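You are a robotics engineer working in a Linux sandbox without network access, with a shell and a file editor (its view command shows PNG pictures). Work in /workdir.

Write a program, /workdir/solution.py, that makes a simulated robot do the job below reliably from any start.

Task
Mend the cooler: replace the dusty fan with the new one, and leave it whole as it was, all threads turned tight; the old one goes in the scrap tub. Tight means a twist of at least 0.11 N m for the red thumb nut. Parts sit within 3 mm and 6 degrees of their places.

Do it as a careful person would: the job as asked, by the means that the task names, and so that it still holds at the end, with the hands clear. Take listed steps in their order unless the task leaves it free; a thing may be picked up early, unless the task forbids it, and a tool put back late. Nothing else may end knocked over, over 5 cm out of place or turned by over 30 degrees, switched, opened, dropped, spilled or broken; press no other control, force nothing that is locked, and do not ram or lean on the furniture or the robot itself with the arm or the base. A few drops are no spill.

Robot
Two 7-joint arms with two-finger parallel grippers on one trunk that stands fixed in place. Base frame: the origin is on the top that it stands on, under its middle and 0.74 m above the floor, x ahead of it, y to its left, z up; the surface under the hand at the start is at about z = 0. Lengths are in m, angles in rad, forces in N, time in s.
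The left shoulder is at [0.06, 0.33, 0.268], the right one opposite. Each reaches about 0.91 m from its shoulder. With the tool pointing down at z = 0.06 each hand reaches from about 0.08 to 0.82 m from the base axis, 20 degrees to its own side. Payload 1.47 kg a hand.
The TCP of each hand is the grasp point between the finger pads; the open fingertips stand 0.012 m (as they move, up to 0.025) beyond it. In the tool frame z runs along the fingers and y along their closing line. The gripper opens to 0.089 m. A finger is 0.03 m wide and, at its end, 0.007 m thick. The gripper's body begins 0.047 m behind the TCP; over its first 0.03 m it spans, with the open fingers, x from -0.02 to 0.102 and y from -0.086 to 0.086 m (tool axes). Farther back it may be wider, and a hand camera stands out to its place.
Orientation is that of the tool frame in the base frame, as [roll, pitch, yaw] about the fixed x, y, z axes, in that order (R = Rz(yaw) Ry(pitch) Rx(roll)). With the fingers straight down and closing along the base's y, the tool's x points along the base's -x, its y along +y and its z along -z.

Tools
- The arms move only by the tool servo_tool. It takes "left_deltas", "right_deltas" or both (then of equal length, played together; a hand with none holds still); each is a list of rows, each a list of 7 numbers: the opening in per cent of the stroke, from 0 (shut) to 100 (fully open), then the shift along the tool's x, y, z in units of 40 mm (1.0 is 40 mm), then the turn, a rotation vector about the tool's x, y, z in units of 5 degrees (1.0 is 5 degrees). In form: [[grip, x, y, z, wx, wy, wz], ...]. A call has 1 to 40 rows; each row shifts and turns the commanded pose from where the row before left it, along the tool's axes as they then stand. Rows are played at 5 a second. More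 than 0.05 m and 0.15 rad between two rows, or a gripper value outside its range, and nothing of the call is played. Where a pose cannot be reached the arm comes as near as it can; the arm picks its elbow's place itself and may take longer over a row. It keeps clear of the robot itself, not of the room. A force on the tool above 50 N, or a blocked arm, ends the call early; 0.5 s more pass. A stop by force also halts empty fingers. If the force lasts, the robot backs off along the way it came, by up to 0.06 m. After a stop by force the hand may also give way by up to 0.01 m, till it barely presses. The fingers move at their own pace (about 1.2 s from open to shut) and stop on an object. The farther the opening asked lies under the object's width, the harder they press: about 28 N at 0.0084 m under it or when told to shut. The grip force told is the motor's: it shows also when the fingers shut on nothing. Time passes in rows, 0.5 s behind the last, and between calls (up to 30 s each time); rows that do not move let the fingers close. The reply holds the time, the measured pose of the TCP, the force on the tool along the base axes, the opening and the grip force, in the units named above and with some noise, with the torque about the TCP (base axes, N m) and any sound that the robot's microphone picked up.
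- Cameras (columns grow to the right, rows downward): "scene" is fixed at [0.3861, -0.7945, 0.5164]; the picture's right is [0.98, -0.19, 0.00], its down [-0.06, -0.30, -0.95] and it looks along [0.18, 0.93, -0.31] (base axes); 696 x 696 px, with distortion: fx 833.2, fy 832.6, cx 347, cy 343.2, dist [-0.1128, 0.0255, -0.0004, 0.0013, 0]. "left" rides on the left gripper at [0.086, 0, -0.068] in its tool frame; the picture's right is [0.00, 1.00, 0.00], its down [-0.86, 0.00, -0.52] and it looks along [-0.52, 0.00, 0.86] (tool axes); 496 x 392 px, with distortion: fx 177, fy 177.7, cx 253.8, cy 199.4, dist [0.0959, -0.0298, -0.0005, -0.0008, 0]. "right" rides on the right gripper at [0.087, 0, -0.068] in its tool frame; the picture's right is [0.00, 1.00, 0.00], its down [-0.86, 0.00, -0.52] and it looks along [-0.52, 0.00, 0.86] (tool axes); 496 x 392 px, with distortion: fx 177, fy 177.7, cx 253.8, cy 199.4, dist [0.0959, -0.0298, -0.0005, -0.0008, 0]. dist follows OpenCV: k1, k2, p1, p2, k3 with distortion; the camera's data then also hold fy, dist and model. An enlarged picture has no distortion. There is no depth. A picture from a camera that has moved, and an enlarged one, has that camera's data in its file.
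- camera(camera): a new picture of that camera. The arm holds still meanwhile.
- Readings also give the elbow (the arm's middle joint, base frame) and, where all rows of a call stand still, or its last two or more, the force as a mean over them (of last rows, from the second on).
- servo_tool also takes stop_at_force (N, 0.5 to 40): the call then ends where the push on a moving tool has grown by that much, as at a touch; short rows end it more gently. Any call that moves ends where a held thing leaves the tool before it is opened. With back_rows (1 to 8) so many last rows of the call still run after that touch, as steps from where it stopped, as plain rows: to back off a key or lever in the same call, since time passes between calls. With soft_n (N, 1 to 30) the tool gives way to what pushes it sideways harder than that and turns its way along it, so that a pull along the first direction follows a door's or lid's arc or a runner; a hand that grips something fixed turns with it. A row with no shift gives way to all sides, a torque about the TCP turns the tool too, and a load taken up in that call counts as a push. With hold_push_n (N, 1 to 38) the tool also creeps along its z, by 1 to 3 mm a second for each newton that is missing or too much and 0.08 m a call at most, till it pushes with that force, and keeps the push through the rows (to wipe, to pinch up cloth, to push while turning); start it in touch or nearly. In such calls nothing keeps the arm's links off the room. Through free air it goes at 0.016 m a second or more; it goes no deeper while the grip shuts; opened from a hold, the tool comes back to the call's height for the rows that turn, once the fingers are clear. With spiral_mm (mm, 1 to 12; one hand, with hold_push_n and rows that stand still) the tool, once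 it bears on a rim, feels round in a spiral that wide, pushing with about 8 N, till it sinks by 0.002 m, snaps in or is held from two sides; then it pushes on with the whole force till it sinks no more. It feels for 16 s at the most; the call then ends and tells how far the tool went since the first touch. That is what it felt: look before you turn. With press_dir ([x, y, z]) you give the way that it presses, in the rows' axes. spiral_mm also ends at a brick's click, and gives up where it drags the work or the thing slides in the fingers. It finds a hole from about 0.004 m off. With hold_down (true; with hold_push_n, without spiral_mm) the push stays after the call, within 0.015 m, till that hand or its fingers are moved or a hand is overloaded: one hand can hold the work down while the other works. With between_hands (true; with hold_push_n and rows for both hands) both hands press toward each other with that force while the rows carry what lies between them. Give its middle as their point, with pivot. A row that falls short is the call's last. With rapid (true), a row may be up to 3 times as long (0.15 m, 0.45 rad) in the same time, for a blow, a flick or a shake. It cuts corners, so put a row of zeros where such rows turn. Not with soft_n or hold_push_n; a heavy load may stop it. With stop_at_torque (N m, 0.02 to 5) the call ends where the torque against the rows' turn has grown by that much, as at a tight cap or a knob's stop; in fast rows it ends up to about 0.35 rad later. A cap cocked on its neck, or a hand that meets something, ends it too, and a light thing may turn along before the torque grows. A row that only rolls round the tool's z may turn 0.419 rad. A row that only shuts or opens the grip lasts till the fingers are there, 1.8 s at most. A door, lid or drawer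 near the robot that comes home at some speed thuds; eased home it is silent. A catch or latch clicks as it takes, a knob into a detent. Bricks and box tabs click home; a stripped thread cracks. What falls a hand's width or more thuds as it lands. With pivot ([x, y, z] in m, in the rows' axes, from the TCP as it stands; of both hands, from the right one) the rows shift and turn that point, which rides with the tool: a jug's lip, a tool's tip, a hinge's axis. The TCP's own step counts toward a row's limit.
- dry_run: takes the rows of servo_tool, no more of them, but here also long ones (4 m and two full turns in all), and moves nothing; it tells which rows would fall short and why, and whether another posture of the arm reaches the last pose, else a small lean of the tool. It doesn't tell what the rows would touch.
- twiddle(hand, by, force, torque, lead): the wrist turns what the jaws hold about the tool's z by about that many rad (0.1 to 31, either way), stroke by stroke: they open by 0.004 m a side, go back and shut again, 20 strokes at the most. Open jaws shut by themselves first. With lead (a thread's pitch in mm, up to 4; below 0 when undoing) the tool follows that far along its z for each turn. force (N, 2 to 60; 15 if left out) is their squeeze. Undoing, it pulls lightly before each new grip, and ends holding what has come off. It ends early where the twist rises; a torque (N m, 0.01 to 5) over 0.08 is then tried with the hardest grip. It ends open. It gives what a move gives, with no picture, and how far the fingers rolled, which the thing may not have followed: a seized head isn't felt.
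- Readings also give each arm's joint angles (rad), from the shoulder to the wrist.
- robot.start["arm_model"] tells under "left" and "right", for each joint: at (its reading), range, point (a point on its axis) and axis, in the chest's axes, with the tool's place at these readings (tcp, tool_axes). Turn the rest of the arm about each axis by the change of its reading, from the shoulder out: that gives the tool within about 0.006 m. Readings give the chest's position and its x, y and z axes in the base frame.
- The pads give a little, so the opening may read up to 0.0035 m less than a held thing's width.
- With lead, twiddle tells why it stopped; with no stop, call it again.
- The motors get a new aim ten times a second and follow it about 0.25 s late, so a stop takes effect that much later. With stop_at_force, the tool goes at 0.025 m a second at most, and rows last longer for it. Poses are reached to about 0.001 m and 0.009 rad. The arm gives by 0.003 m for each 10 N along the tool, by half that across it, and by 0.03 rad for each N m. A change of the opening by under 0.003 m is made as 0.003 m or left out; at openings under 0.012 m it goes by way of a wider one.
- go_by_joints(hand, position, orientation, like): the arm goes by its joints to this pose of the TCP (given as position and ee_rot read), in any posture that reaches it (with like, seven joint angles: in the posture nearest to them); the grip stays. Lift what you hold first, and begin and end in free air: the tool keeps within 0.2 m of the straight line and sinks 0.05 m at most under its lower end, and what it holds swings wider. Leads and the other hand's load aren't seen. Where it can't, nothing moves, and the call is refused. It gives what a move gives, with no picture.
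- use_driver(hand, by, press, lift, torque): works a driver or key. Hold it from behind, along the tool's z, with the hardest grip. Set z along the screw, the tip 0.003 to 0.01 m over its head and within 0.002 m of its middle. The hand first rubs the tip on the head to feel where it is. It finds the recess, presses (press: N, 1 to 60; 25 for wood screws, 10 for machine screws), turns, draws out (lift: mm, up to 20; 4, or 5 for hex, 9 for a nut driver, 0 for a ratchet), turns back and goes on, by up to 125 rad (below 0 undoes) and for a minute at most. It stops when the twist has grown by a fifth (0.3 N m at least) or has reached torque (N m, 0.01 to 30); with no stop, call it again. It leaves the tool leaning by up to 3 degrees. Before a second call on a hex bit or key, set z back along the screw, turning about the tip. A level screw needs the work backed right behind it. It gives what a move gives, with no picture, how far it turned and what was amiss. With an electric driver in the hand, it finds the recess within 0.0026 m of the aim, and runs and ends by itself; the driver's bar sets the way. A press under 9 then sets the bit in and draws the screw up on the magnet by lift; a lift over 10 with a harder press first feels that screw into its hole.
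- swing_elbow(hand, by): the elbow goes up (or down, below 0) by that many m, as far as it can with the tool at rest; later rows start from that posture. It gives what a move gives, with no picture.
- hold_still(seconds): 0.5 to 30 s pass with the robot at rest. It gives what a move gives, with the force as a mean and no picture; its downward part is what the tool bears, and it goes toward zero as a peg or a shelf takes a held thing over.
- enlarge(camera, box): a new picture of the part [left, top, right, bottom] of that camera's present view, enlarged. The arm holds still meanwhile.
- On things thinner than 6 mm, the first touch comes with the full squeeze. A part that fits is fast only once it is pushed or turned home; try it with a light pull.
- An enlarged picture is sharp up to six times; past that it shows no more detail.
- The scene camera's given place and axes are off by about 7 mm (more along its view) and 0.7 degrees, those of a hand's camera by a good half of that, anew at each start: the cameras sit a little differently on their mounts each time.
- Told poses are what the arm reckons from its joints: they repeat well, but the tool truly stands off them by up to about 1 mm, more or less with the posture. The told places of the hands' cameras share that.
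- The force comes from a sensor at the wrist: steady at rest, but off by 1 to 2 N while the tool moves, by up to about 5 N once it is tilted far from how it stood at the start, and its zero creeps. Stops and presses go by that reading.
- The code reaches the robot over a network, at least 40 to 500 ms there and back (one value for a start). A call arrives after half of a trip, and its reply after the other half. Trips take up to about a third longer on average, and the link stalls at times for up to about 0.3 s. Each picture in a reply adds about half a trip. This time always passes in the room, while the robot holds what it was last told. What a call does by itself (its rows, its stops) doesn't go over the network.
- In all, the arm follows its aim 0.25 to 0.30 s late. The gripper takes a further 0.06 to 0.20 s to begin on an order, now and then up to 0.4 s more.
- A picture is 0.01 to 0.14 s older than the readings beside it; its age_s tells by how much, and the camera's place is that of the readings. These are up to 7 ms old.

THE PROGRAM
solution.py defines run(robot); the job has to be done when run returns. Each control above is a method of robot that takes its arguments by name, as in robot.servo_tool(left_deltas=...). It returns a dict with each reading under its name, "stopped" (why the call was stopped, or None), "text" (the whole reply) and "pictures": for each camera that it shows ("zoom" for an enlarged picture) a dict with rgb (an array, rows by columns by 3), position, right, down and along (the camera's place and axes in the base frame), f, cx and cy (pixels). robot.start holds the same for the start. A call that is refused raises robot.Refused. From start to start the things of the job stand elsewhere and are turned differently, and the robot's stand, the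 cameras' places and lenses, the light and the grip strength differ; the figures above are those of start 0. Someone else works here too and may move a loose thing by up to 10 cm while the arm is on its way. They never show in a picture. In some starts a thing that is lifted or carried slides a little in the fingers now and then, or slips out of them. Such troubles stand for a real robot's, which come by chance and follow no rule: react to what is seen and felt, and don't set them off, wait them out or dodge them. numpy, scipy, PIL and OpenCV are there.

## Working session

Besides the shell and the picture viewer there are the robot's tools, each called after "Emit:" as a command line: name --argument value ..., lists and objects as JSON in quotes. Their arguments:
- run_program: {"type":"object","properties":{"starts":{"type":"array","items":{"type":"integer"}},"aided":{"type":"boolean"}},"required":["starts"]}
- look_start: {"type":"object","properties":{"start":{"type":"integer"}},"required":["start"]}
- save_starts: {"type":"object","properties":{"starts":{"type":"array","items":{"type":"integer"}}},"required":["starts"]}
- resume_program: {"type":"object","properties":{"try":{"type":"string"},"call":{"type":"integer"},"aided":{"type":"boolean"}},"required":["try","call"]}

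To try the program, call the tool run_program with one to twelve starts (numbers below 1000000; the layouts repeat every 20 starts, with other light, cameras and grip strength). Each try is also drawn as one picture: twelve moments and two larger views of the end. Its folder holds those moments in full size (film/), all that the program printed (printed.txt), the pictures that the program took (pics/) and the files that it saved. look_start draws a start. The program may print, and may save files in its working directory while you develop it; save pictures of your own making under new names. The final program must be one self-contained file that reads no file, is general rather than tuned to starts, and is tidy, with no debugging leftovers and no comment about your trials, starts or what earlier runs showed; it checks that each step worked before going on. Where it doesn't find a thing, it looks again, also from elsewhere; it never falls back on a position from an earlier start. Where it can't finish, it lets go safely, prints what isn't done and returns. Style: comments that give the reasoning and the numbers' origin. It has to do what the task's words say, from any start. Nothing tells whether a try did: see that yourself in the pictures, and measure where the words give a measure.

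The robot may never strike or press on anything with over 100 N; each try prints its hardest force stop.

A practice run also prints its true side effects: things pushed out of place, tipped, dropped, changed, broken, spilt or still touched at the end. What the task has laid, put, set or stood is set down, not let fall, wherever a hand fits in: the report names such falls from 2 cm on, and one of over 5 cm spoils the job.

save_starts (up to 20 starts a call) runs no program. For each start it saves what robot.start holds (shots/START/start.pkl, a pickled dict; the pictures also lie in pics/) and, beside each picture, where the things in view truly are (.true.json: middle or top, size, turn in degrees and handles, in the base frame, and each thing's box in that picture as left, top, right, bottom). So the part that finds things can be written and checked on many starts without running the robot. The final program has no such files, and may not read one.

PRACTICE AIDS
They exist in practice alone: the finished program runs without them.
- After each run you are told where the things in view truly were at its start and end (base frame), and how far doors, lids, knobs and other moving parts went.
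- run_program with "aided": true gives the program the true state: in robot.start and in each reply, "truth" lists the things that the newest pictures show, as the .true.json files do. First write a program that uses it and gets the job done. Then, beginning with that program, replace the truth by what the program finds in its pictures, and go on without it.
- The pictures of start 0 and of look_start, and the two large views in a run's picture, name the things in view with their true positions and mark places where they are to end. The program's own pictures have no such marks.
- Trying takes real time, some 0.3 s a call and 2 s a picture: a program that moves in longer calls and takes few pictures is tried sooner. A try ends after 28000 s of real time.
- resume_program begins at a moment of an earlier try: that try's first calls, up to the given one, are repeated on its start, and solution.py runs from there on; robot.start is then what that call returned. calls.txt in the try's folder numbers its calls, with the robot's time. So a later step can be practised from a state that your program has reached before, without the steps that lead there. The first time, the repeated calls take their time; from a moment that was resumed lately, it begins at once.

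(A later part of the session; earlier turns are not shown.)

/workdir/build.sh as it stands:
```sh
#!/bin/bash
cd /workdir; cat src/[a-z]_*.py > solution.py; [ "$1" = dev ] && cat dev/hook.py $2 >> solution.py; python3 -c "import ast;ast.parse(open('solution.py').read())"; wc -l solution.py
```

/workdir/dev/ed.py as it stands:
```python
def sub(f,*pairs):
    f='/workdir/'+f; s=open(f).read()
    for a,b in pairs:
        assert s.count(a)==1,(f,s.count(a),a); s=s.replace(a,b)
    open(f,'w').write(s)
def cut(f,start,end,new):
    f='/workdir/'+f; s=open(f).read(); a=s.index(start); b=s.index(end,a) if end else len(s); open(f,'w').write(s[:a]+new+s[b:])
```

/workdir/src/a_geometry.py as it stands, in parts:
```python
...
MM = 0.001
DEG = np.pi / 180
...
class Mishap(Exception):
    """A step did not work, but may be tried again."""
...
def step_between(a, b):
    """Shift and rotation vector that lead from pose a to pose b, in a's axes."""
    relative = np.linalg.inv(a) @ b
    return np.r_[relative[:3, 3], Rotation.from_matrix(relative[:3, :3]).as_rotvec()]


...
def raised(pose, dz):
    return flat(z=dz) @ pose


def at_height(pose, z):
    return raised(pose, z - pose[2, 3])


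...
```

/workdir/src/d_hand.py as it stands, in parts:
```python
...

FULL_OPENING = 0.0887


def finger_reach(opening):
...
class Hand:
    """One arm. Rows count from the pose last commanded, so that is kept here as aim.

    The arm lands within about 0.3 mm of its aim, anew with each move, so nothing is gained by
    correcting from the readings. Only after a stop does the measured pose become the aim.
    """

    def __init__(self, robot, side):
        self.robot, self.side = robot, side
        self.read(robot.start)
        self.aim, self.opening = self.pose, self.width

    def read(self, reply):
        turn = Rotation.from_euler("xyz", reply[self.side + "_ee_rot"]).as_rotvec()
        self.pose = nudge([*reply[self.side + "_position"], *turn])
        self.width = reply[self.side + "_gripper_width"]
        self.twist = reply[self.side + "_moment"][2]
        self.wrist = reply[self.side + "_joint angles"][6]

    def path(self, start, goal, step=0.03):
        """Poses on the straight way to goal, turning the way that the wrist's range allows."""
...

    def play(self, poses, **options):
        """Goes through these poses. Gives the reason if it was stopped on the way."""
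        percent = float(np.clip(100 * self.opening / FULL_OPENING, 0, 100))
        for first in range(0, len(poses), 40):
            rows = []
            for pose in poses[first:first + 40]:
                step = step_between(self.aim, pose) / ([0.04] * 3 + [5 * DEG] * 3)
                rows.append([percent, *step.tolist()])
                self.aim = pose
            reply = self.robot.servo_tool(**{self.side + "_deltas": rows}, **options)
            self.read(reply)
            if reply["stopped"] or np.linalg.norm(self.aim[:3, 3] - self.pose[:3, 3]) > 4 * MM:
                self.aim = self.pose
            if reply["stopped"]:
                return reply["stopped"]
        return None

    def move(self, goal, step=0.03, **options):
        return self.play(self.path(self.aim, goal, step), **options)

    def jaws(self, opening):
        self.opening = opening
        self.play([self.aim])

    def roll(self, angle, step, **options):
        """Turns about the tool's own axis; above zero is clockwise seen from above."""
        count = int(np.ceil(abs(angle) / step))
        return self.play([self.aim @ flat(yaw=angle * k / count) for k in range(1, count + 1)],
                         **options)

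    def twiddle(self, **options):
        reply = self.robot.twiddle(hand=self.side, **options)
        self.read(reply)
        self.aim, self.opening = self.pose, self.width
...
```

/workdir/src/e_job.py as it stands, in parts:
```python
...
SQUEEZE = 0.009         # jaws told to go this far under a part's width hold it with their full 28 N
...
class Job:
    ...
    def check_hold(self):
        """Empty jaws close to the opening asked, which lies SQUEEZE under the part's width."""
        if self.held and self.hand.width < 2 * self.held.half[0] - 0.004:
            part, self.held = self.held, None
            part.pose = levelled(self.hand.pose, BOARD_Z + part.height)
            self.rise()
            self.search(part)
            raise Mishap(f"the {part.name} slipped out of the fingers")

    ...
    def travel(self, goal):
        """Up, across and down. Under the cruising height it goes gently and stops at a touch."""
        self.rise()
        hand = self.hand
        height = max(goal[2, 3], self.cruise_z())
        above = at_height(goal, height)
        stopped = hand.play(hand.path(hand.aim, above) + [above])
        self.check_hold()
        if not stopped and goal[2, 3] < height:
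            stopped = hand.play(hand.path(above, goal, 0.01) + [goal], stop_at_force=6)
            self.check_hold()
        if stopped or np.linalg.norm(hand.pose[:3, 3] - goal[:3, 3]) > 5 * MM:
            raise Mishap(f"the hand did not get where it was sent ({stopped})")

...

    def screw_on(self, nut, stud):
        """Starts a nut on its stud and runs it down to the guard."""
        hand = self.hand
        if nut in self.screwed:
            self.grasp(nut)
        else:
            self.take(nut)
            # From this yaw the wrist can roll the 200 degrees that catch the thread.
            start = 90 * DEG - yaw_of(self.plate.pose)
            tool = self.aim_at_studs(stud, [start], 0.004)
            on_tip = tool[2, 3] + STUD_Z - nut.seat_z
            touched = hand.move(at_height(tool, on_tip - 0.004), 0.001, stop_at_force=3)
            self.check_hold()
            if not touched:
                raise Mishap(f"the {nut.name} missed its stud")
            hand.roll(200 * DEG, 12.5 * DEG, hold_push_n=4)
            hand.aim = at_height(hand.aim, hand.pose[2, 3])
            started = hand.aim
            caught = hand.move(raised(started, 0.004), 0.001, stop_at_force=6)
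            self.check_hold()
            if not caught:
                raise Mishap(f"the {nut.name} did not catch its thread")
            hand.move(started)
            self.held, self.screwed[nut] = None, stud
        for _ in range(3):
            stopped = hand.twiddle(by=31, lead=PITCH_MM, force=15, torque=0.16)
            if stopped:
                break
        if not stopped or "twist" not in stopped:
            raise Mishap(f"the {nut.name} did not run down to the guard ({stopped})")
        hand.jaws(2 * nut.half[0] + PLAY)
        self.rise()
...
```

```bash
cd /workdir; grep -n "slipped" runs/018_start11/log.txt; n=$(grep -n "slipped" runs/018_start11/log.txt | head -1 | cut -d: -f1); sed -n "$((n-32)),$((n+12))p" runs/018_start11/log.txt | grep -v "off \[\|enlarge" | cut -c1-250
```

```text
334:PRINT Trying again: the dust filter slipped out of the fingers.
  #128 t495 servo n27 {'stop_at_force': 5} p=[0.5185, 0.3518, 0.0877] r=[-179.9    0.1  -43.5] F=[-0.4, 0.2, -0.2] Mz=-0.02 w=0.06 g=25.5 j7=-0.822 stopped in row 27 (left hand): the force on the tool changed by as much as was asked; the commanded po
  #129 t496 servo n1  p=[0.5185, 0.3518, 0.0877] r=[-179.9    0.1  -43.5] F=[-0.1, 0.3, -0.3] Mz=-0.01 w=0.0708 g=0.0 j7=-0.822 
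SEE_COOLER
  #130 t498 servo n3  p=[0.5186, 0.3526, 0.1304] r=[-179.9    0.1  -43.5] F=[-0.1, 0.3, -0.2] Mz=-0.01 w=0.0708 g=0.1 j7=-0.813 
  #131 t499 servo n4  p=[0.4687, 0.3999, 0.1402] r=[179.7  -0.2 -43.6] F=[0.0, 0.3, -0.5] Mz=0.0 w=0.0708 g=0.1 j7=-0.929 
    see new fan [0.86] (0.5184 0.3519 0.0781 y46.5 t0.0) ERR [ 0.4  0.9 -0.4] yaw -0.5 tilt 0
   -> (0.5181 0.3522 0.0530 y46.5 t0.0)
FIT dust filter
GRASP dust filter
  #133 t502 servo n9  p=[0.6897, 0.4837, 0.1293] r=[179.6  -0.1 -43.6] F=[-0.2, 0.2, -0.6] Mz=-0.01 w=0.0756 g=0.1 j7=-1.059 
  #134 t506 servo n9 {'stop_at_force': 6} p=[0.6893, 0.4842, 0.0576] r=[179.7  -0.2 -43.6] F=[-0.2, 0.4, -0.4] Mz=0.0 w=0.0756 g=0.1 j7=-1.066 
    see dust filter [0.81] (0.6899 0.4843 0.0173 y-43.3 t0.0) ERR [-0.1  0.3 -0.2] yaw -0.3 tilt 0
  #136 t508 servo n7 {'stop_at_force': 6} p=[0.69, 0.4842, 0.0314] r=[179.6  -0.2 -43.6] F=[-0.1, 0.3, -0.1] Mz=0.0 w=0.0756 g=0.1 j7=-1.068 
  #137 t510 servo n1  p=[0.6899, 0.4842, 0.0311] r=[179.6  -0.2 -43.6] F=[0.0, 0.2, -0.3] Mz=0.0 w=0.06 g=25.2 j7=-1.068 
  #138 t512 servo n7  p=[0.6895, 0.4846, 0.134] r=[179.6  -0.1 -43.6] F=[-0.2, 0.4, -0.7] Mz=0.0 w=0.0588 g=0.5 j7=-1.052  heard: thud
SEE_COOLER 
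  #139 t512 servo n9  p=[0.6829, 0.481, 0.1352] r=[179.7  -0.2 -43.7] F=[-0.5, -0.2, -0.4] Mz=0.01 w=0.0508 g=0.0 j7=-1.052 stopped in row 1 (left hand): the held thing left the tool; the commanded pose is now the measured one
SEARCH dust filter
  #140 t514 servo n6  p=[0.6342, 0.5289, 0.2407] r=[179.9   0.  -44.8] F=[0.3, 0.2, -0.2] Mz=0.0 w=0.0508 g=0.2 j7=-1.157 
    see dust filter [0.92] (0.6904 0.4843 0.0190 y-43.3 t0.0) ERR [0.4 0.3 1.5] yaw -0.3 tilt 0
PRINT Trying again: the dust filter slipped out of the fingers.
  #142 t516 servo n1  p=[0.6344, 0.5287, 0.2404] r=[179.9   0.  -44.8] F=[0.2, 0.3, -0.4] Mz=0.0 w=0.0569 g=0.1 j7=-1.157 
FIT dust filter
GRASP dust filter
  #143 t518 servo n6  p=[0.6904, 0.4842, 0.1336] r=[-179.8    0.2  -43.2] F=[0.1, 0.3, -0.1] Mz=-0.01 w=0.0756 g=0.2 j7=-1.035 
  #144 t522 servo n9 {'stop_at_force': 6} p=[0.6903, 0.4842, 0.0586] r=[-179.9    0.2  -43.2] F=[0.1, 0.2, -0.2] Mz=0.01 w=0.0756 g=0.0 j7=-1.038 
    see dust filter [0.81] (0.6902 0.4839 0.0173 y-43.2 t0.0) ERR [ 0.2 -0.1 -0.2] yaw -0.2 tilt 0
  #146 t524 servo n7 {'stop_at_force': 6} p=[0.69, 0.4841, 0.0321] r=[-179.9    0.2  -43.2] F=[0.1, 0.0, -0.3] Mz=0.0 w=0.0756 g=0.1 j7=-1.04 
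```

```bash
cd /workdir; cat runs/01[58]_*/log.txt | grep -o "stopped in row.*" | sed 's/row [0-9]*/row N/' | sort | uniq -c; python3 - <<'E'
import sys; sys.path.insert(0,'dev')
from ed import *
cut('src/d_hand.py','    def play(','    def move(','''    def play(self, poses, **options):
        """Goes through these poses. Gives the reason if it was stopped on the way."""
        percent = float(np.clip(100 * self.opening / FULL_OPENING, 0, 100))
        for first in range(0, len(poses), 40):
            way = [self.aim, *poses[first:first + 40]]
            steps = [step_between(a, b) / ([0.04] * 3 + [5 * DEG] * 3) for a, b in zip(way, way[1:])]
            reply = self.robot.servo_tool(
                **{self.side + "_deltas": [[percent, *step.tolist()] for step in steps]}, **options)
            self.read(reply)
            self.aim = way[-1]
            stopped = reply["stopped"]
            if stopped and "row's line" in stopped:
                way = [pose for a, b in zip(way, way[1:]) for pose in self.path(a, b, 0.2 * MM)]
                self.aim = min(way, key=lambda pose: np.linalg.norm(pose[:3, 3] - self.pose[:3, 3]))
            elif stopped:
                self.aim = self.pose
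            elif "hold_push_n" in options:
                self.aim = at_height(self.aim, self.pose[2, 3] - GIVE * options["hold_push_n"])
            if stopped:
                return stopped
        return None

    def arrive(self, goal):
        """A move through free air that ends at rest. A miss of over 1.5 mm is not scatter: the
        aim kept here has then drifted from the robot's, as it can in contact."""
        for _ in range(2):
            stopped = self.play(self.path(self.aim, goal) + [goal])
            if stopped or np.abs(self.pose[:3, 3] - goal[:3, 3]).max() < 1.5 * MM:
                return stopped
            self.aim = self.pose
        return None

''')
sub('src/d_hand.py',("FULL_OPENING = 0.0887\n","FULL_OPENING = 0.0887\nGIVE = 0.3 * MM     # how far the arm gives along the tool for each newton\n"),
('''        self.twist = reply''','''        self.squeeze = reply[self.side + "_gripper_force"]
        self.lift = reply[self.side + "_contact_force"][2]
        self.twist = reply'''),
("correcting from the readings. Only after a stop does the measured pose become the aim.","correcting small misses from the readings."))
sub('src/e_job.py',
("stopped = hand.play(hand.path(hand.aim, above) + [above])","stopped = hand.arrive(above)"),
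('''        """Empty jaws close to the opening asked, which lies SQUEEZE under the part's width."""
        if self.held and self.hand.width < 2 * self.held.half[0] - 0.004:''','''        """Jaws that have lost their part press on nothing and close farther."""
        if self.held and (self.hand.squeeze < 5 or self.hand.width < 2 * self.held.half[0] - 0.004):'''),
('''            hand.roll(200 * DEG, 12.5 * DEG, hold_push_n=4)
            hand.aim = at_height(hand.aim, hand.pose[2, 3])
            started = hand.aim
            caught = hand.move(raised(started, 0.004), 0.001, stop_at_force=6)
            self.check_hold()
            if not caught:
                raise Mishap(f"the {nut.name} did not catch its thread")
            hand.move(started)
''','''            hand.roll(200 * DEG, 12.5 * DEG, hold_push_n=4)
            if not self.holds_fast(free):
                raise Mishap(f"the {nut.name} did not catch its thread")
'''),
("            on_tip = tool","            free = hand.lift\n            on_tip = tool"),
('''    def screw_on(self''','''    def holds_fast(self, free):
        """Whether the held nut resists a light pull. The whole cooler weighs 9 N and tips at
        about 4, so the pull goes by millimetres and ends at 1.5 N."""
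        hand = self.hand
        neutral = at_height(hand.aim, hand.pose[2, 3])
        for dz in np.arange(1, 5) * MM:
            hand.move(raised(neutral, dz))
            self.check_hold()
            if hand.lift - free < -1.5:
                hand.move(neutral)
                return True
        return False

    def screw_on(self'''))
E
./build.sh dev
```

```text
      2 stopped in row N (left hand): it sank and bears again, or is held from two sides; the commanded pose is now the measured one
     40 stopped in row N (left hand): the force on the tool changed by as much as was asked; the commanded pose now lies on the row's line, as far along as the tool got
      1 stopped in row N (left hand): the held thing left the tool; the commanded pose is now the measured one
1205 solution.py
```

Emit:
run_program --starts '[2,11]' --aided true

```text
start 2: the program ran to its end; ended at 858 s after 230 calls; force stops 0; side effects: none; picture: runs/019_start2/film.png
truly, at the start (base frame, m): dummy load middle [0.52, 0.274, 0.053], turned 53.0 degrees; new fan middle [0.44, 0.09, 0.021], turned -172.0 degrees; blue dust filter middle [0.517, 0.276, 0.082], turned 53.0 degrees; white finger guard middle [0.517, 0.276, 0.09], turned 53.0 degrees; red thumb nut middle [0.522, 0.241, 0.1], turned 53.0 degrees; red thumb nut middle [0.513, 0.311, 0.1], turned 53.0 degrees; dusty fan middle [0.517, 0.276, 0.066], turned 53.0 degrees; scrap tub top [0.705, 0.418, 0.012], turned 44.0 degrees; cooler leaflet middle [0.328, 0.517, 0.133], turned 50.0 degrees; cooler project board middle [0.544, 0.289, 0.004], turned 44.0 degrees
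truly, at the end (base frame, m): dummy load middle [0.519, 0.274, 0.053], turned 53.0 degrees; new fan middle [0.517, 0.275, 0.065], turned -127.0 degrees; blue dust filter middle [0.517, 0.275, 0.082], turned 143.0 degrees; white finger guard middle [0.517, 0.275, 0.09], turned 53.0 degrees; red thumb nut middle [0.522, 0.24, 0.1], turned 64.0 degrees; red thumb nut middle [0.512, 0.31, 0.1], turned 65.0 degrees; dusty fan middle [0.705, 0.418, 0.025], turned 44.0 degrees; scrap tub top [0.705, 0.418, 0.012], turned 44.0 degrees; cooler project board middle [0.544, 0.289, 0.004], turned 44.0 degrees; cooler leaflet middle [0.328, 0.517, 0.133], turned 50.0 degrees; scrap tub middle [0.705, 0.418, 0.022], turned 44.0 degrees
The cooler is mended.
sim time 857.5 calls 230 cpu 15

start 11: the program ran to its end; ended at 917 s after 255 calls; force stops 0; side effects: none; picture: runs/019_start11/film.png
truly, at the start (base frame, m): dummy load middle [0.52, 0.35, 0.053], turned 46.0 degrees; new fan middle [0.397, 0.13, 0.021], turned -117.0 degrees; blue dust filter middle [0.518, 0.352, 0.082], turned 46.0 degrees; white finger guard middle [0.518, 0.352, 0.09], turned 46.0 degrees; red thumb nut middle [0.519, 0.317, 0.1], turned 46.0 degrees; red thumb nut middle [0.517, 0.387, 0.1], turned 46.0 degrees; dusty fan middle [0.518, 0.352, 0.066], turned 46.0 degrees; scrap tub top [0.597, 0.216, 0.012], turned 127.0 degrees; cooler leaflet middle [0.334, 0.513, 0.133], turned 44.0 degrees; cooler project board middle [0.575, 0.322, 0.004], turned 46.0 degrees; yellow banana plug middle [0.14, 0.02, 0.007], turned 45.0 degrees; scrap tub middle [0.597, 0.216, 0.022], turned 127.0 degrees; red banana plug middle [0.091, 0.027, 0.007], turned 45.0 degrees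; blue banana plug middle [0.079, 0.072, 0.007], turned 45.0 degrees
truly, at the end (base frame, m): dummy load middle [0.52, 0.35, 0.053], turned 46.0 degrees; new fan middle [0.518, 0.351, 0.065], turned -134.0 degrees; blue dust filter middle [0.518, 0.352, 0.082], turned 46.0 degrees; white finger guard middle [0.518, 0.352, 0.09], turned 46.0 degrees; red thumb nut middle [0.518, 0.316, 0.1], turned 74.0 degrees; red thumb nut middle [0.517, 0.387, 0.1], turned 66.0 degrees; dusty fan middle [0.599, 0.217, 0.025], turned 127.0 degrees; scrap tub top [0.597, 0.216, 0.012], turned 127.0 degrees; cooler leaflet middle [0.323, 0.536, 0.133], turned 37.0 degrees; cooler project board middle [0.575, 0.322, 0.004], turned 46.0 degrees; scrap tub middle [0.597, 0.216, 0.022], turned 127.0 degrees
Trying again: the first thumb nut slipped out of the fingers.
The cooler is mended.
sim time 917.3 calls 255 cpu 22
```

```bash
cd /workdir; ls; ls runs | tail -20; wc -l src/*.py; cat build.sh
```

```text
build.sh
dev
lastrun.sh
mont.py
pics
runs
shots
solution.py
src
start0
view
014_start0
014_start10
014_start11
014_start12
014_start13
014_start15
014_start17
014_start19
014_start3
014_start4
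014_start7
014_start8
015_start2
016_start2
017_start2
018_start11
018_start2
018_start3
019_start11
019_start2
   94 src/a_geometry.py
  121 src/b_shapes.py
  212 src/c_vision.py
  110 src/d_hand.py
  611 src/e_job.py
 1148 total
#!/bin/bash
cd /workdir; cat src/[a-z]_*.py > solution.py; [ "$1" = dev ] && cat dev/hook.py $2 >> solution.py; python3 -c "import ast;ast.parse(open('solution.py').read())"; wc -l solution.py
```

```bash
cd /workdir; cat src/a_geometry.py src/b_shapes.py src/c_vision.py
```

```text
"""Mend the cooler: swap its dusty fan for the new one and screw it together again.

The cooler is a stack on two studs: fan, blue dust filter, white finger guard and two red
thumb nuts. The left hand does all the work and finds each part with its own camera, by
fitting the part's edges to an enlarged picture. It looks again right before every grasp
and every fitting, and checks each step by sight, by the jaws' opening or by force.

Poses are 4 x 4 matrices in the base frame. A part's pose is that of the middle of its top
face. Sizes of things were measured in the hand camera's pictures.
"""
from dataclasses import dataclass
from typing import Callable

import cv2
import numpy as np
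from scipy.spatial.transform import Rotation

MM = 0.001
DEG = np.pi / 180
QUARTER = np.pi / 2

BOARD_Z = 0.008                 # top of the project board; the table is at 0
BOARD_HALF = (0.33, 0.165)
PLATE_Z = 0.053                 # the cooler's plate, on which the fan sits
STUD_Z = 0.098                  # tips of the studs
STUD_OFFSET = 0.025             # the studs stand on one diagonal of a 50 mm square
TUB_FLOOR_Z = 0.012
PITCH_MM = 0.7                  # the studs are M4


class Mishap(Exception):
    """A step did not work, but may be tried again."""


class GiveUp(Exception):
    """The job cannot be carried on."""


# ---------------------------------------------------------------------------- poses

def flat(x=0.0, y=0.0, z=0.0, yaw=0.0):
    """A level pose."""
    return nudge([x, y, z, 0, 0, yaw])


def nudge(step):
    """The pose given by a shift and a rotation vector."""
    pose = np.eye(4)
    pose[:3, :3] = Rotation.from_rotvec(step[3:]).as_matrix()
    pose[:3, 3] = step[:3]
    return pose


def step_between(a, b):
    """Shift and rotation vector that lead from pose a to pose b, in a's axes."""
    relative = np.linalg.inv(a) @ b
    return np.r_[relative[:3, 3], Rotation.from_matrix(relative[:3, :3]).as_rotvec()]


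def carry(pose, points):
    return points @ pose[:3, :3].T + pose[:3, 3]


def raised(pose, dz):
    return flat(z=dz) @ pose


def at_height(pose, z):
    return raised(pose, z - pose[2, 3])


def yaw_of(pose):
    return np.arctan2(pose[1, 0], pose[0, 0])


def levelled(pose, z):
    return flat(pose[0, 3], pose[1, 3], z, yaw_of(pose))


def tilt_of(pose):
    return np.arccos(min(1.0, abs(pose[2, 2])))


def apart(a, b):
    """Distance between two poses, seen from above."""
    return np.linalg.norm(a[:2, 3] - b[:2, 3])


def wrap(angle, period=2 * np.pi):
    return (angle + period / 2) % period - period / 2


FINGERS_DOWN = nudge([0, 0, 0, np.pi, 0, 0])


# ---------------------------------------------------------------------------- shapes
# A shape is a list of points on edges. Each row holds x, y, z, the level direction that
# points away from the face, the depth of the wall under the edge (below zero for an edge at
# the foot of a wall), and 1 if the face is sure to be brighter than what lies beyond it.
# Arguments are in mm.

def ring(radius, z=0, wall=0, at=(0, 0), hole=False, bright=False):
    count = 4 * int(np.clip(radius, 4, 20))
    angle = (np.arange(count) + 0.5) * 2 * np.pi / count
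    out = np.c_[np.cos(angle), np.sin(angle)]
    return np.c_[(at + radius * out) * MM, np.full(count, z * MM),
                 -out if hole else out, np.tile([wall * MM, bright], (count, 1))]


def line(start, end, z=0, wall=0, gap=2.0, bright=False):
    """A straight edge with the face on its left."""
    along = np.subtract(end, start)
    length = np.linalg.norm(along)
    count = max(1, round(length / gap))
    share = (np.arange(count)[:, None] + 0.5) / count
    rest = [z * MM, along[1] / length, -along[0] / length, wall * MM, bright]
    return np.c_[(start + share * along) * MM, np.tile(rest, (count, 1))]


def rectangle(hx, hy, z=0, wall=0, corner=0, gap=2.0, hole=False):
    sides = [((-hx + corner, -hy), (hx - corner, -hy)), ((hx, -hy + corner), (hx, hy - corner)),
             ((hx - corner, hy), (-hx + corner, hy)), ((-hx, hy - corner), (-hx, -hy + corner))]
    return np.vstack([line(*(side[::-1] if hole else side), z, wall, gap) for side in sides])


def frame(thickness):
    """What fan, filter and guard share: a 60 mm square with an opening and four holes."""
    holes = [ring(2.35, 0, thickness, (x, y), hole=True) for x in (-25, 25) for y in (-25, 25)]
    return np.vstack([rectangle(30, 30, 0, thickness, corner=3.5),
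                      ring(28, 0, thickness, hole=True), *holes])


def grille():
    """The guard's hub and its three rings, 1.8 mm wide and 2 mm under the top face."""
    rings = [ring(radius + side * 0.9, -2, 1.5, hole=side < 0, bright=True)
             for radius in (11.25, 17.25, 23.2) for side in (1, -1)]
    return np.vstack([ring(5.8, -2, 1.5, bright=True), *rings])


def fins(inner, outer, rows=range(-5, 6)):
    """Stretches of the 11 bright fin tops, 2.8 mm wide, 6.69 mm apart, 3 mm under the plate."""
    return np.vstack([line((a * side, row * 6.69 - 1.4 * side), (b * side, row * 6.69 - 1.4 * side),
                           -3, 30, gap=3.5, bright=True)
                      for row in rows for a, b in ((inner, outer), (-outer, -inner))
                      for side in (1, -1)])


FIN_ENDS = np.vstack([line((61.85 * side, row * 6.69 - 0.6 * side),
                           (61.85 * side, row * 6.69 + 0.6 * side), -3, 30, gap=0.4, bright=True)
                      for row in range(-5, 6) for side in (1, -1)])
HEAT_SINK = np.vstack([fins(46, 60), FIN_ENDS])
PLATE = np.vstack([HEAT_SINK, fins(0, 14, range(-3, 4)), ring(28, 0, 3, hole=True),
                   rectangle(36, 36, 0, 3, corner=4)])
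FAN = np.vstack([frame(25), ring(10, -0.8, bright=True), ring(12, -0.8, 10)])
FILTER = frame(9)
GUARD = np.vstack([frame(7), grille()])
NUT = np.vstack([ring(9.55, -0.7, 1), ring(9.55, -7.7, -7), *[ring(2.35, hole=True)] * 2])
TUB = np.vstack([rectangle(58, 52, 0, 28, 2, gap=4), rectangle(55, 49, 0, 24, 2, gap=4, hole=True)])

FRAME_FACE = np.array([[x * a, y * b, 0] for x in (-1, 1) for y in (-1, 1)
                       for a, b in ((19, 27), (27, 19), (21.6, 21.6))]) * MM


# Colours are told apart by ratios, which outlast changes of light and exposure. Each limit
# lies about halfway between the thing's own ratio and that of the brown board (red / green
# 1.3, green / blue 1.6) or, for blue, of the table (blue / red 1.4).

def is_red(face, middle):
    """Glare can bleach a nut's top, but not its bore."""
    return face[0] > 1.9 * face[1] or middle[0] > 2.5 * middle[1]


def is_blue(face, middle):
    return face[2] > 1.9 * face[0]


def is_yellow(face, middle):
    return face[1] > 2.1 * face[2]


def is_white(face, middle):
    return middle.max() < 1.5 * middle.min() and middle.sum() < 1.9 * face.sum()


def has_white_label(face, middle):
    """The new fan's label is over three times as bright as its frame, the dusty one's hardly."""
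    return middle.sum() > 1.9 * face.sum()


def is_dusty(face, middle):
    return not has_white_label(face, middle) and not is_blue(face, middle)


@dataclass(eq=False)
class Part:
    name: str
    edges: np.ndarray
    half: tuple                 # half its length and width
    height: float
    period: float               # turn after which it looks the same; 0 for a round thing
    face: np.ndarray            # points at which its colour is read
    has_colour: Callable
    seat_z: float = 0.0         # height of its underside when it sits on the cooler
    bite: float = 0.0           # how far the fingertips reach down its sides
    pose: np.ndarray = None     # where it was last seen or left


def square_part(name, edges, height, has_colour, seat_z, bite):
    return Part(name, edges, (0.03, 0.03), height, QUARTER, FRAME_FACE, has_colour, seat_z, bite)


def thumb_nut(name):
    """The fingertips take the 8 mm of knurled head and stay clear of the guard."""
    return Part(name, NUT, (0.0094, 0.0094), 0.012, 0, ring(6)[:, :3], is_red, 0.094, 0.0078)


# ---------------------------------------------------------------------------- vision

class View:
    """A picture and its camera. mount corrects the told camera pose, in the camera's axes."""

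    def __init__(self, picture, mount=np.eye(4)):
        self.rgb = picture["rgb"].astype(np.float32)
        self.smooth = cv2.GaussianBlur(self.rgb, (0, 0), 0.7)
        axes = np.array([picture[key] for key in ("right", "down", "along")]).T
        self.told = nudge([*picture["position"], *Rotation.from_matrix(axes).as_rotvec()])
        self.pose = self.told @ mount
        self.focal = np.array([picture["f"], picture.get("fy", picture["f"])])
        self.centre = np.array([picture["cx"], picture["cy"]])
        self.dist = picture.get("dist")

    def pixels(self, points, camera=None):
        camera = self.pose if camera is None else camera
        local = (points - camera[:3, 3]) @ camera[:3, :3]
        xy = local[..., :2] / np.maximum(local[..., 2:], 1e-3)
        if self.dist is not None:
            # The tangential terms stay under a pixel. The radial ones are held beyond the
            # picture's corners, where they would fold back.
            r2 = np.minimum((xy ** 2).sum(-1, keepdims=True), 3.0)
            xy = xy * (1 + self.dist[0] * r2 + self.dist[1] * r2 ** 2)
        return xy * self.focal + self.centre

    def sample(self, pixels, image=None):
        """Colours at these pixels; NaN outside the picture."""
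        table = np.clip(pixels, -9, 9999).astype(np.float32).reshape(len(pixels), -1, 2)
        colours = cv2.remap(self.smooth if image is None else image, table, None,
                            cv2.INTER_LINEAR, borderValue=(np.nan,) * 3)
        return colours.reshape(*pixels.shape[:-1], 3)

    def colour(self, points):
        colours = self.sample(self.pixels(points))
        colours = colours[np.isfinite(colours).all(1)]
        return np.median(colours, axis=0) + 2 if len(colours) else np.full(3, np.nan)

    def plan(self, plane, half, cell):
        """The picture redrawn as a map of a plane, and the point under each of its cells."""
        nx, ny = np.round(np.broadcast_to(half, 2) / cell).astype(int)
        x, y = np.meshgrid(np.arange(-nx, nx + 1) * cell, np.arange(-ny, ny + 1) * cell)
        points = carry(plane, np.stack([x, y, 0 * x], -1))
        pixel = np.linalg.norm(plane[:3, 3] - self.pose[:3, 3]) / self.focal[0]
        image = cv2.GaussianBlur(self.rgb, (0, 0), max(0.3, 0.4 * cell / pixel))
        return self.sample(self.pixels(points), image), points


def edge_directions(image):
    """Each cell's edge direction in four numbers: cosine and sine of twice its angle, for which
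    it does not matter which side is the brighter, and the direction toward the darker side.
    Steps of 4 % a cell count half, stronger ones all alike."""
    known = cv2.erode(np.isfinite(image).all(-1).astype(np.float32), np.ones((3, 3)))
    image = np.log(np.nan_to_num(image) + 12)
    gx, gy = (cv2.Sobel(image, cv2.CV_32F, *order) / 8 for order in ((1, 0), (0, 1)))
    weight = known / ((gx * gx + gy * gy).sum(-1) + 0.04 ** 2)
    field = np.dstack([(gx * gx - gy * gy).sum(-1) * weight, (2 * gx * gy).sum(-1) * weight,
                       -gx.sum(-1) * np.sqrt(weight / 3), -gy.sum(-1) * np.sqrt(weight / 3)])
    return cv2.GaussianBlur(field.astype(np.float32), (0, 0), 0.7)


def shown(shape, eye):
    """Which of a shape's points show as a clean edge from eye, given in the shape's frame."""
    sight = eye - shape[:, :3]
    strip = np.abs(shape[:, 5]) * (sight[:, :2] * shape[:, 3:5]).sum(1) / np.abs(sight[:, 2])
    # A wall that shows as a thin strip blurs its upper edge with its lower one.
    return np.where(shape[:, 5] < 0, strip > 0.15 * MM, (strip < 0.15 * MM) | (strip > 1.2 * MM))


def candidates(view, shape, plane, half, cell, turns, count):
    """The poses in a window of a plane at which a shape matches best, best first."""
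    margin = int(np.linalg.norm(shape[:, :2], axis=1).max() / cell) + 2
    image, points = view.plan(plane, np.add(half, margin * cell), cell)
    field = edge_directions(image)
    eye = carry(np.linalg.inv(plane), view.pose[:3, 3])
    scores = []
    for turn in turns:
        spin = flat(yaw=turn)[:2, :2]
        # Edges under the top face show shifted toward the camera.
        xy = eye[:2] + (shape[:, :2] @ spin.T - eye[:2]) * eye[2] / (eye[2] - shape[:, 2:3])
        i, j = np.clip(np.round(xy / cell).astype(int) + margin, 0, 2 * margin).T
        nx, ny = (shape[:, 3:5] @ spin.T).T
        expected = np.c_[nx * nx - ny * ny, 2 * nx * ny, nx, ny]
        expected *= np.where(shape[:, 6:], [0, 0, 1, 1], [1, 1, 0, 0])
        expected[(shape[:, 5] < 0) & ~shown(shape, carry(flat(yaw=-turn), eye))] = 0
        template = np.zeros((2 * margin + 1, 2 * margin + 1, 4), np.float32)
        np.add.at(template, (j, i), expected / len(shape))
        scores.append(cv2.matchTemplate(field, template, cv2.TM_CCORR))
    best, which = np.max(scores, axis=0), np.argmax(scores, axis=0)
    peaks = np.argwhere((best == cv2.dilate(best, np.ones((9, 9)))) & (best > 0.12))
    for j, i in sorted(peaks, key=lambda peak: -best[tuple(peak)])[:count]:
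        pose = plane @ flat(yaw=turns[which[j, i]])
        pose[:3, 3] = points[j + margin, i + margin]
        yield pose


def find_edges(view, shape, pose, reach, camera=None):
    """Searches the picture across each of the shape's edges, up to reach from it.

    Gives the pixels found, the normals there (in m a pixel), weights, and which points count.
    """
    camera = view.pose if camera is None else camera
    points = carry(pose, shape[:, :3])
    pixels = view.pixels(points, camera)
    ahead = np.c_[-shape[:, 4], shape[:, 3], np.zeros(len(shape))] @ pose[:3, :3].T
    tangent = view.pixels(points + 1e-4 * ahead, camera) - pixels
    tangent /= np.linalg.norm(tangent, axis=1, keepdims=True) + 1e-12
    normal = tangent[:, ::-1] * [-1, 1]     # outward, as a face is seen from above
    scale = view.focal[0] / np.median((points - camera[:3, 3]) @ camera[:3, 2])

    span = max(reach * scale, 1.5)
    across = np.arange(-np.ceil(span) - 1, np.ceil(span) + 1.1, 0.5)
    along = np.array([-1, 0, 1]) * max(0.4 * MM * scale, 0.7)
    profile = view.sample(pixels[:, None, None] + across[:, None, None] * normal[:, None, None]
                          + along[:, None] * tangent[:, None, None]).mean(2)
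    counts = np.isfinite(profile).all((1, 2)) & shown(shape, carry(np.linalg.inv(pose), camera[:3, 3]))

    profile = np.nan_to_num(profile)
    change = profile[:, 2:] - profile[:, :-2]
    slope = np.linalg.norm(change, axis=-1) * ((shape[:, 6:] == 0) | (change.sum(-1) < 0))
    before, peak, after, across = slope[:, :-2], slope[:, 1:-1], slope[:, 2:], across[2:-2]
    merit = ((peak >= before) & (peak > after)) * np.sqrt(peak) * np.exp(-(across / span) ** 2)
    pick = np.arange(len(shape)), merit.argmax(1)
    before, peak, after = before[pick], peak[pick], after[pick]
    # The picture's grain makes slopes of 2 or 3 grey levels; one of 5 counts half.
    weight = counts * (merit[pick] > 0) * peak ** 2 / (peak ** 2 + 5.0 ** 2)
    offset = across[pick[1]] + 0.25 * (before - after) / np.minimum(before - 2 * peak + after, -1e-6)
    offset = np.where(weight > 0, offset, 0)
    return pixels + offset[:, None] * normal, normal / scale, weight, counts


def adjust(residuals, weight, start, spread, outlier):
    """Robust least squares. spread says how far each unknown is expected to lie from zero."""
    unknowns, prior = start, 1 / np.square(spread)
    for _ in range(4):
        error = residuals(unknowns)
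        slopes = np.array([(residuals(unknowns + step) - error) / 1e-6
                           for step in np.eye(len(start)) * 1e-6]).T
        trust = weight / (1 + (error / outlier) ** 2) ** 2 / (0.5 * MM) ** 2
        unknowns = unknowns - np.linalg.solve(slopes.T @ (slopes * trust[:, None]) + np.diag(prior),
                                              slopes.T @ (trust * error) + prior * unknowns)
    return unknowns


def misses(view, shape, pose, found, camera=None):
    """How far, in m, each of the shape's points lies from the edge found for it."""
    return ((view.pixels(carry(pose, shape[:, :3]), camera) - found[0]) * found[1]).sum(1)


# How far a fit may move a pose: along x, y and z, then about them.
LYING = np.array([10 * MM, 10 * MM, 0.2 * MM, 0.05 * DEG, 0.05 * DEG, 5 * DEG])
ANYHOW = np.array([10 * MM, 10 * MM, 5 * MM, 10 * DEG, 10 * DEG, 5 * DEG])
GOOD_FIT = 0.55     # a true match has 0.7 to 0.9 of its edges in place, a chance one 0.4


def refine(view, shape, pose, spread):
    """Fits a shape to the picture. Gives its pose and the share of its edges found in place."""
    step = np.zeros(6)
    pixel = np.linalg.norm(pose[:3, 3] - view.pose[:3, 3]) / view.focal[0]
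    for reach in (1.5 * MM, 1.0 * MM, 0.8 * MM, 0.6 * MM):
        reach = max(reach, 1.5 * pixel)
        found = find_edges(view, shape, pose @ nudge(step), reach)
        step = adjust(lambda s: misses(view, shape, pose @ nudge(s), found), found[2], step,
                      spread, 0.4 * reach)
    pose = pose @ nudge(step)
    found = find_edges(view, shape, pose, max(0.8 * MM, 2 * pixel))
    in_place = np.abs(misses(view, shape, pose, found)) < max(0.3 * MM, 0.6 * pixel)
    return pose, (found[2] * in_place).sum() / max(found[3].sum(), len(shape) / 2)


def sightings(view, part, plane, half, cell=0.5 * MM, spread=LYING, turns=None):
    """Where a part shows within a window of a plane: (share of edges, pose), best first."""
    if turns is None:
        step = 1.5 * cell / max(part.half)
        turns = np.arange(-part.period / 2, part.period / 2, step) if part.period else [0.0]
    seen = []
    for pose in candidates(view, part.edges, plane, half, cell, turns, count=12):
        middle = view.colour(carry(pose, ring(1.5)[:, :3]))
        if len(seen) < 3 and part.has_colour(view.colour(carry(pose, part.face)), middle):
            seen.append(refine(view, part.edges, pose, spread)[::-1])
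    return sorted((s for s in seen if s[0] > GOOD_FIT), key=lambda s: -s[0])


def find_board(views, around, half):
    """The board's pose: the rectangle of its size with most brown inside and least around it."""
    cell, margin = 0.004, 100
    votes = []
    for view in views:
        image, points = view.plan(flat(*around, BOARD_Z), half + margin * cell, cell)
        red, green, blue = np.moveaxis(np.log(image + 4), -1, 0)
        brown = (red - blue > 0.35) & (red - green < 0.55) & (green - blue > 0.15)
        votes.append(np.where(np.isfinite(red), np.where(brown, 1.0, -1.0), 0.0))
    votes = np.sign(np.sum(votes, axis=0) + 0.5 * np.max(votes, axis=0)).astype(np.float32)
    x, y = np.meshgrid(*[np.arange(-margin, margin + 1) * cell] * 2)
    best = (-np.inf, None)
    for yaw in np.arange(-45, 135, 1.5) * DEG:
        beyond = np.maximum(np.abs(x * np.cos(yaw) + y * np.sin(yaw)) - BOARD_HALF[0],
                            np.abs(y * np.cos(yaw) - x * np.sin(yaw)) - BOARD_HALF[1])
        template = np.select([beyond < 0, beyond < 0.03], [1.0, -1.0]).astype(np.float32)
        scores = cv2.matchTemplate(votes, template / np.abs(template).sum(), cv2.TM_CCORR)
        _, score, _, (i, j) = cv2.minMaxLoc(scores)
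        if score > best[0]:
            best = (score, flat(*points[j + margin, i + margin], yaw))
    return best[1] if best[0] > 0.35 else None


def tint(image):
    """Colour without its brightness."""
    light = np.log(image + 4)
    return light - light.mean(-1, keepdims=True)
```

```bash
cd /workdir; cat src/d_hand.py; cat dev/hook.py
```

```text
# ---------------------------------------------------------------------------- the hand

FULL_OPENING = 0.0887
GIVE = 0.3 * MM     # how far the arm gives along the tool for each newton


def finger_reach(opening):
    """How far the fingertips stand beyond the TCP; felt out on the board."""
    return np.interp(opening, [0, 0.019, 0.027, 0.04, 0.06, 0.075, FULL_OPENING],
                     [0.0245, 0.0253, 0.0253, 0.0243, 0.0212, 0.0174, 0.0123])


def hand_outline(opening):
    """Points on the underside of fingers, knuckles, body and camera, in the tool frame."""
    corners = [(0.015, opening / 2 + 0.007, finger_reach(opening)),
               (0.015, opening / 2 + 0.024, -0.012), (0.02, 0.086, -0.047)]
    points = [(x * side_x, y * side_y, z) for x, y, z in corners
              for side_x in (-1, 0, 1) for side_y in (-1, 1)]
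    return np.array(points + [(x, y, -0.047) for x in (0.05, 0.08, 0.11) for y in (-0.03, 0, 0.03)])


class Hand:
    """One arm. Rows count from the pose last commanded, so that is kept here as aim.

    The arm lands within about 0.3 mm of its aim, anew with each move, so nothing is gained by
    correcting small misses from the readings.
    """

    def __init__(self, robot, side):
        self.robot, self.side = robot, side
        self.read(robot.start)
        self.aim, self.opening = self.pose, self.width

    def read(self, reply):
        turn = Rotation.from_euler("xyz", reply[self.side + "_ee_rot"]).as_rotvec()
        self.pose = nudge([*reply[self.side + "_position"], *turn])
        self.width = reply[self.side + "_gripper_width"]
        self.squeeze = reply[self.side + "_gripper_force"]
        self.lift = reply[self.side + "_contact_force"][2]
        self.twist = reply[self.side + "_moment"][2]
        self.wrist = reply[self.side + "_joint angles"][6]

    def path(self, start, goal, step=0.03):
        """Poses on the straight way to goal, turning the way that the wrist's range allows."""
        yaw = self.wrist + wrap(yaw_of(start) - self.wrist)
        turn = wrap(yaw_of(goal) - yaw)
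        if abs(yaw + turn) > 185 * DEG and abs(turn) > 10 * DEG:
            turn -= np.sign(turn) * 2 * np.pi
        lean = step_between(start, flat(yaw=-turn) @ goal)[3:]
        shift = goal[:3, 3] - start[:3, 3]
        # A row may turn 0.15 rad at most.
        count = int(max(np.linalg.norm(shift) / step, (abs(turn) + np.linalg.norm(lean)) / 0.13)) + 1
        poses = []
        for share in np.arange(1, count + 1) / count:
            poses.append(flat(yaw=share * turn) @ start @ nudge([0, 0, 0, *(share * lean)]))
            poses[-1][:3, 3] = start[:3, 3] + share * shift
        return poses

    def play(self, poses, **options):
        """Goes through these poses. Gives the reason if it was stopped on the way."""
        percent = float(np.clip(100 * self.opening / FULL_OPENING, 0, 100))
        for first in range(0, len(poses), 40):
            way = [self.aim, *poses[first:first + 40]]
            steps = [step_between(a, b) / ([0.04] * 3 + [5 * DEG] * 3) for a, b in zip(way, way[1:])]
            reply = self.robot.servo_tool(
                **{self.side + "_deltas": [[percent, *step.tolist()] for step in steps]}, **options)
            self.read(reply)
            self.aim = way[-1]
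            stopped = reply["stopped"]
            if stopped and "row's line" in stopped:
                way = [pose for a, b in zip(way, way[1:]) for pose in self.path(a, b, 0.2 * MM)]
                self.aim = min(way, key=lambda pose: np.linalg.norm(pose[:3, 3] - self.pose[:3, 3]))
            elif stopped:
                self.aim = self.pose
            elif "hold_push_n" in options:
                self.aim = at_height(self.aim, self.pose[2, 3] - GIVE * options["hold_push_n"])
            if stopped:
                return stopped
        return None

    def arrive(self, goal):
        """A move through free air that ends at rest. A miss of over 1.5 mm is not scatter: the
        aim kept here has then drifted from the robot's, as it can in contact."""
        for _ in range(2):
            stopped = self.play(self.path(self.aim, goal) + [goal])
            if stopped or np.abs(self.pose[:3, 3] - goal[:3, 3]).max() < 1.5 * MM:
                return stopped
            self.aim = self.pose
        return None

    def move(self, goal, step=0.03, **options):
        return self.play(self.path(self.aim, goal, step), **options)

    def jaws(self, opening):
        self.opening = opening
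        self.play([self.aim])

    def roll(self, angle, step, **options):
        """Turns about the tool's own axis; above zero is clockwise seen from above."""
        count = int(np.ceil(abs(angle) / step))
        return self.play([self.aim @ flat(yaw=angle * k / count) for k in range(1, count + 1)],
                         **options)

    def twiddle(self, **options):
        reply = self.robot.twiddle(hand=self.side, **options)
        self.read(reply)
        self.aim, self.opening = self.pose, self.width
        return reply["stopped"]


# ======================= dev hook
import time as _t, traceback as _tb, pickle as _pk
np.set_printoptions(precision=4,suppress=True,linewidth=220)
_log=open('log.txt','w',buffering=1); _S={'truth':[],'n':0,'t':0,'pic':0}
def LOG(*a): print(*a,file=_log)
_print=print
def print(*a,**k):
    _print(*a,**k)
    if 'file' not in k: _print('PRINT',*a,file=_log)
def _fmt(T): return '(%.4f %.4f %.4f y%.1f t%.1f)'%(*T[:3,3],yaw_of(T)/DEG,tilt_of(T)/DEG) if T is not None else 'None'
class _Proxy:
    def __init__(s,r): s._r=r; s.start=r.start; s.Refused=r.Refused
    def __getattr__(s,n):
        f=getattr(s._r,n)
        def g(**k):
            r=f(**k); _S['n']+=1
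            if r.get('truth'): _S['truth']=r['truth']
            o={a:b for a,b in k.items() if 'deltas' not in a}
            if 'left_position' in r and n!='camera':
                _S['t']=r['time_s']; rows=k.get('left_deltas') or k.get('right_deltas') or []
                LOG(f"  #{_S['n']} t{r['time_s']:.0f} {n[:5]} n{len(rows)} {o or ''} p={r['left_position']} r={np.degrees(r['left_ee_rot']).round(1)} F={r['left_contact_force']} Mz={r['left_moment'][2]} w={r['left_gripper_width']} g={r['left_gripper_force']} j7={r['left_joint angles'][6]}",r['stopped'] or '',*[x for x in r['text'].split('\n') if x.startswith(('sound','heard','fingers','note'))])
            else: LOG(f"  #{_S['n']} {n} {o}")
            return r
        return g
_NAMES={'dusty fan':'dusty fan','new fan':'new fan','dust filter':'blue dust filter','finger guard':'white finger guard','first thumb nut':'red thumb nut','second thumb nut':'red thumb nut','scrap tub':'scrap tub'}
def _err(part,T):
    c=[t for t in _S['truth'] if t['name']==_NAMES.get(part.name) and 'centre' in t]
    if not c or T is None: return ''
    m=carry(T,np.array([0,0,-part.height/2])); t=min(c,key=lambda t:np.linalg.norm(m-t['centre']))
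    return 'ERR %s yaw %.1f tilt %s'%(((m-t['centre'])*1e3).round(1),wrap(yaw_of(T)-t['yaw']*DEG,part.period)/DEG if part.period else 0,t['tilt'])
_sight=sightings
def sightings(view,part,*a,**k):
    r=_sight(view,part,*a,**k); LOG('    see',part.name,[round(float(s[0]),2) for s in r],*((_fmt(r[0][1]),_err(part,r[0][1])) if r else ())); return r
def _wrap(name,after=None):
    f=getattr(Job,name)
    def g(s,*a,**k):
        LOG(name.upper(),*[getattr(x,'name','') for x in a]); r=f(s,*a,**k)
        if after: LOG('   ->',after(s,r))
        return r
    setattr(Job,name,g)
for _n in ('park','scrap','fit','screw_on','tighten','search','survey','grasp','set_down','undo'):
    if hasattr(Job,_n): _wrap(_n)
_wrap('calibrate',lambda s,r:step_between(np.eye(4),s.mount)*([1e3]*3+[57.3]*3))
_wrap('see_cooler',lambda s,r:_fmt(s.plate.pose))
_wrap('see_held',lambda s,r:(r,(step_between(np.linalg.inv(s.grip_pose(s.held)),s.in_hand)*([1e3]*3+[57.3]*3)).round(1)))
_play=Hand.play
def _p(s,poses,**k):
    r=_play(s,poses,**k)
    if not r and s.side=='left': LOG('      off',((s.pose[:3,3]-s.aim[:3,3])*1e3).round(1),(step_between(s.aim,s.pose)[3:]/DEG).round(1))
    return r
Hand.play=_p
_run=run
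def run(robot):
    try: _run(_Proxy(robot))
    except Exception: _print(_tb.format_exc()[-900:]); LOG(_tb.format_exc())
    _print('sim time',_S['t'],'calls',_S['n'],'cpu %.0f'%_t.process_time())
```

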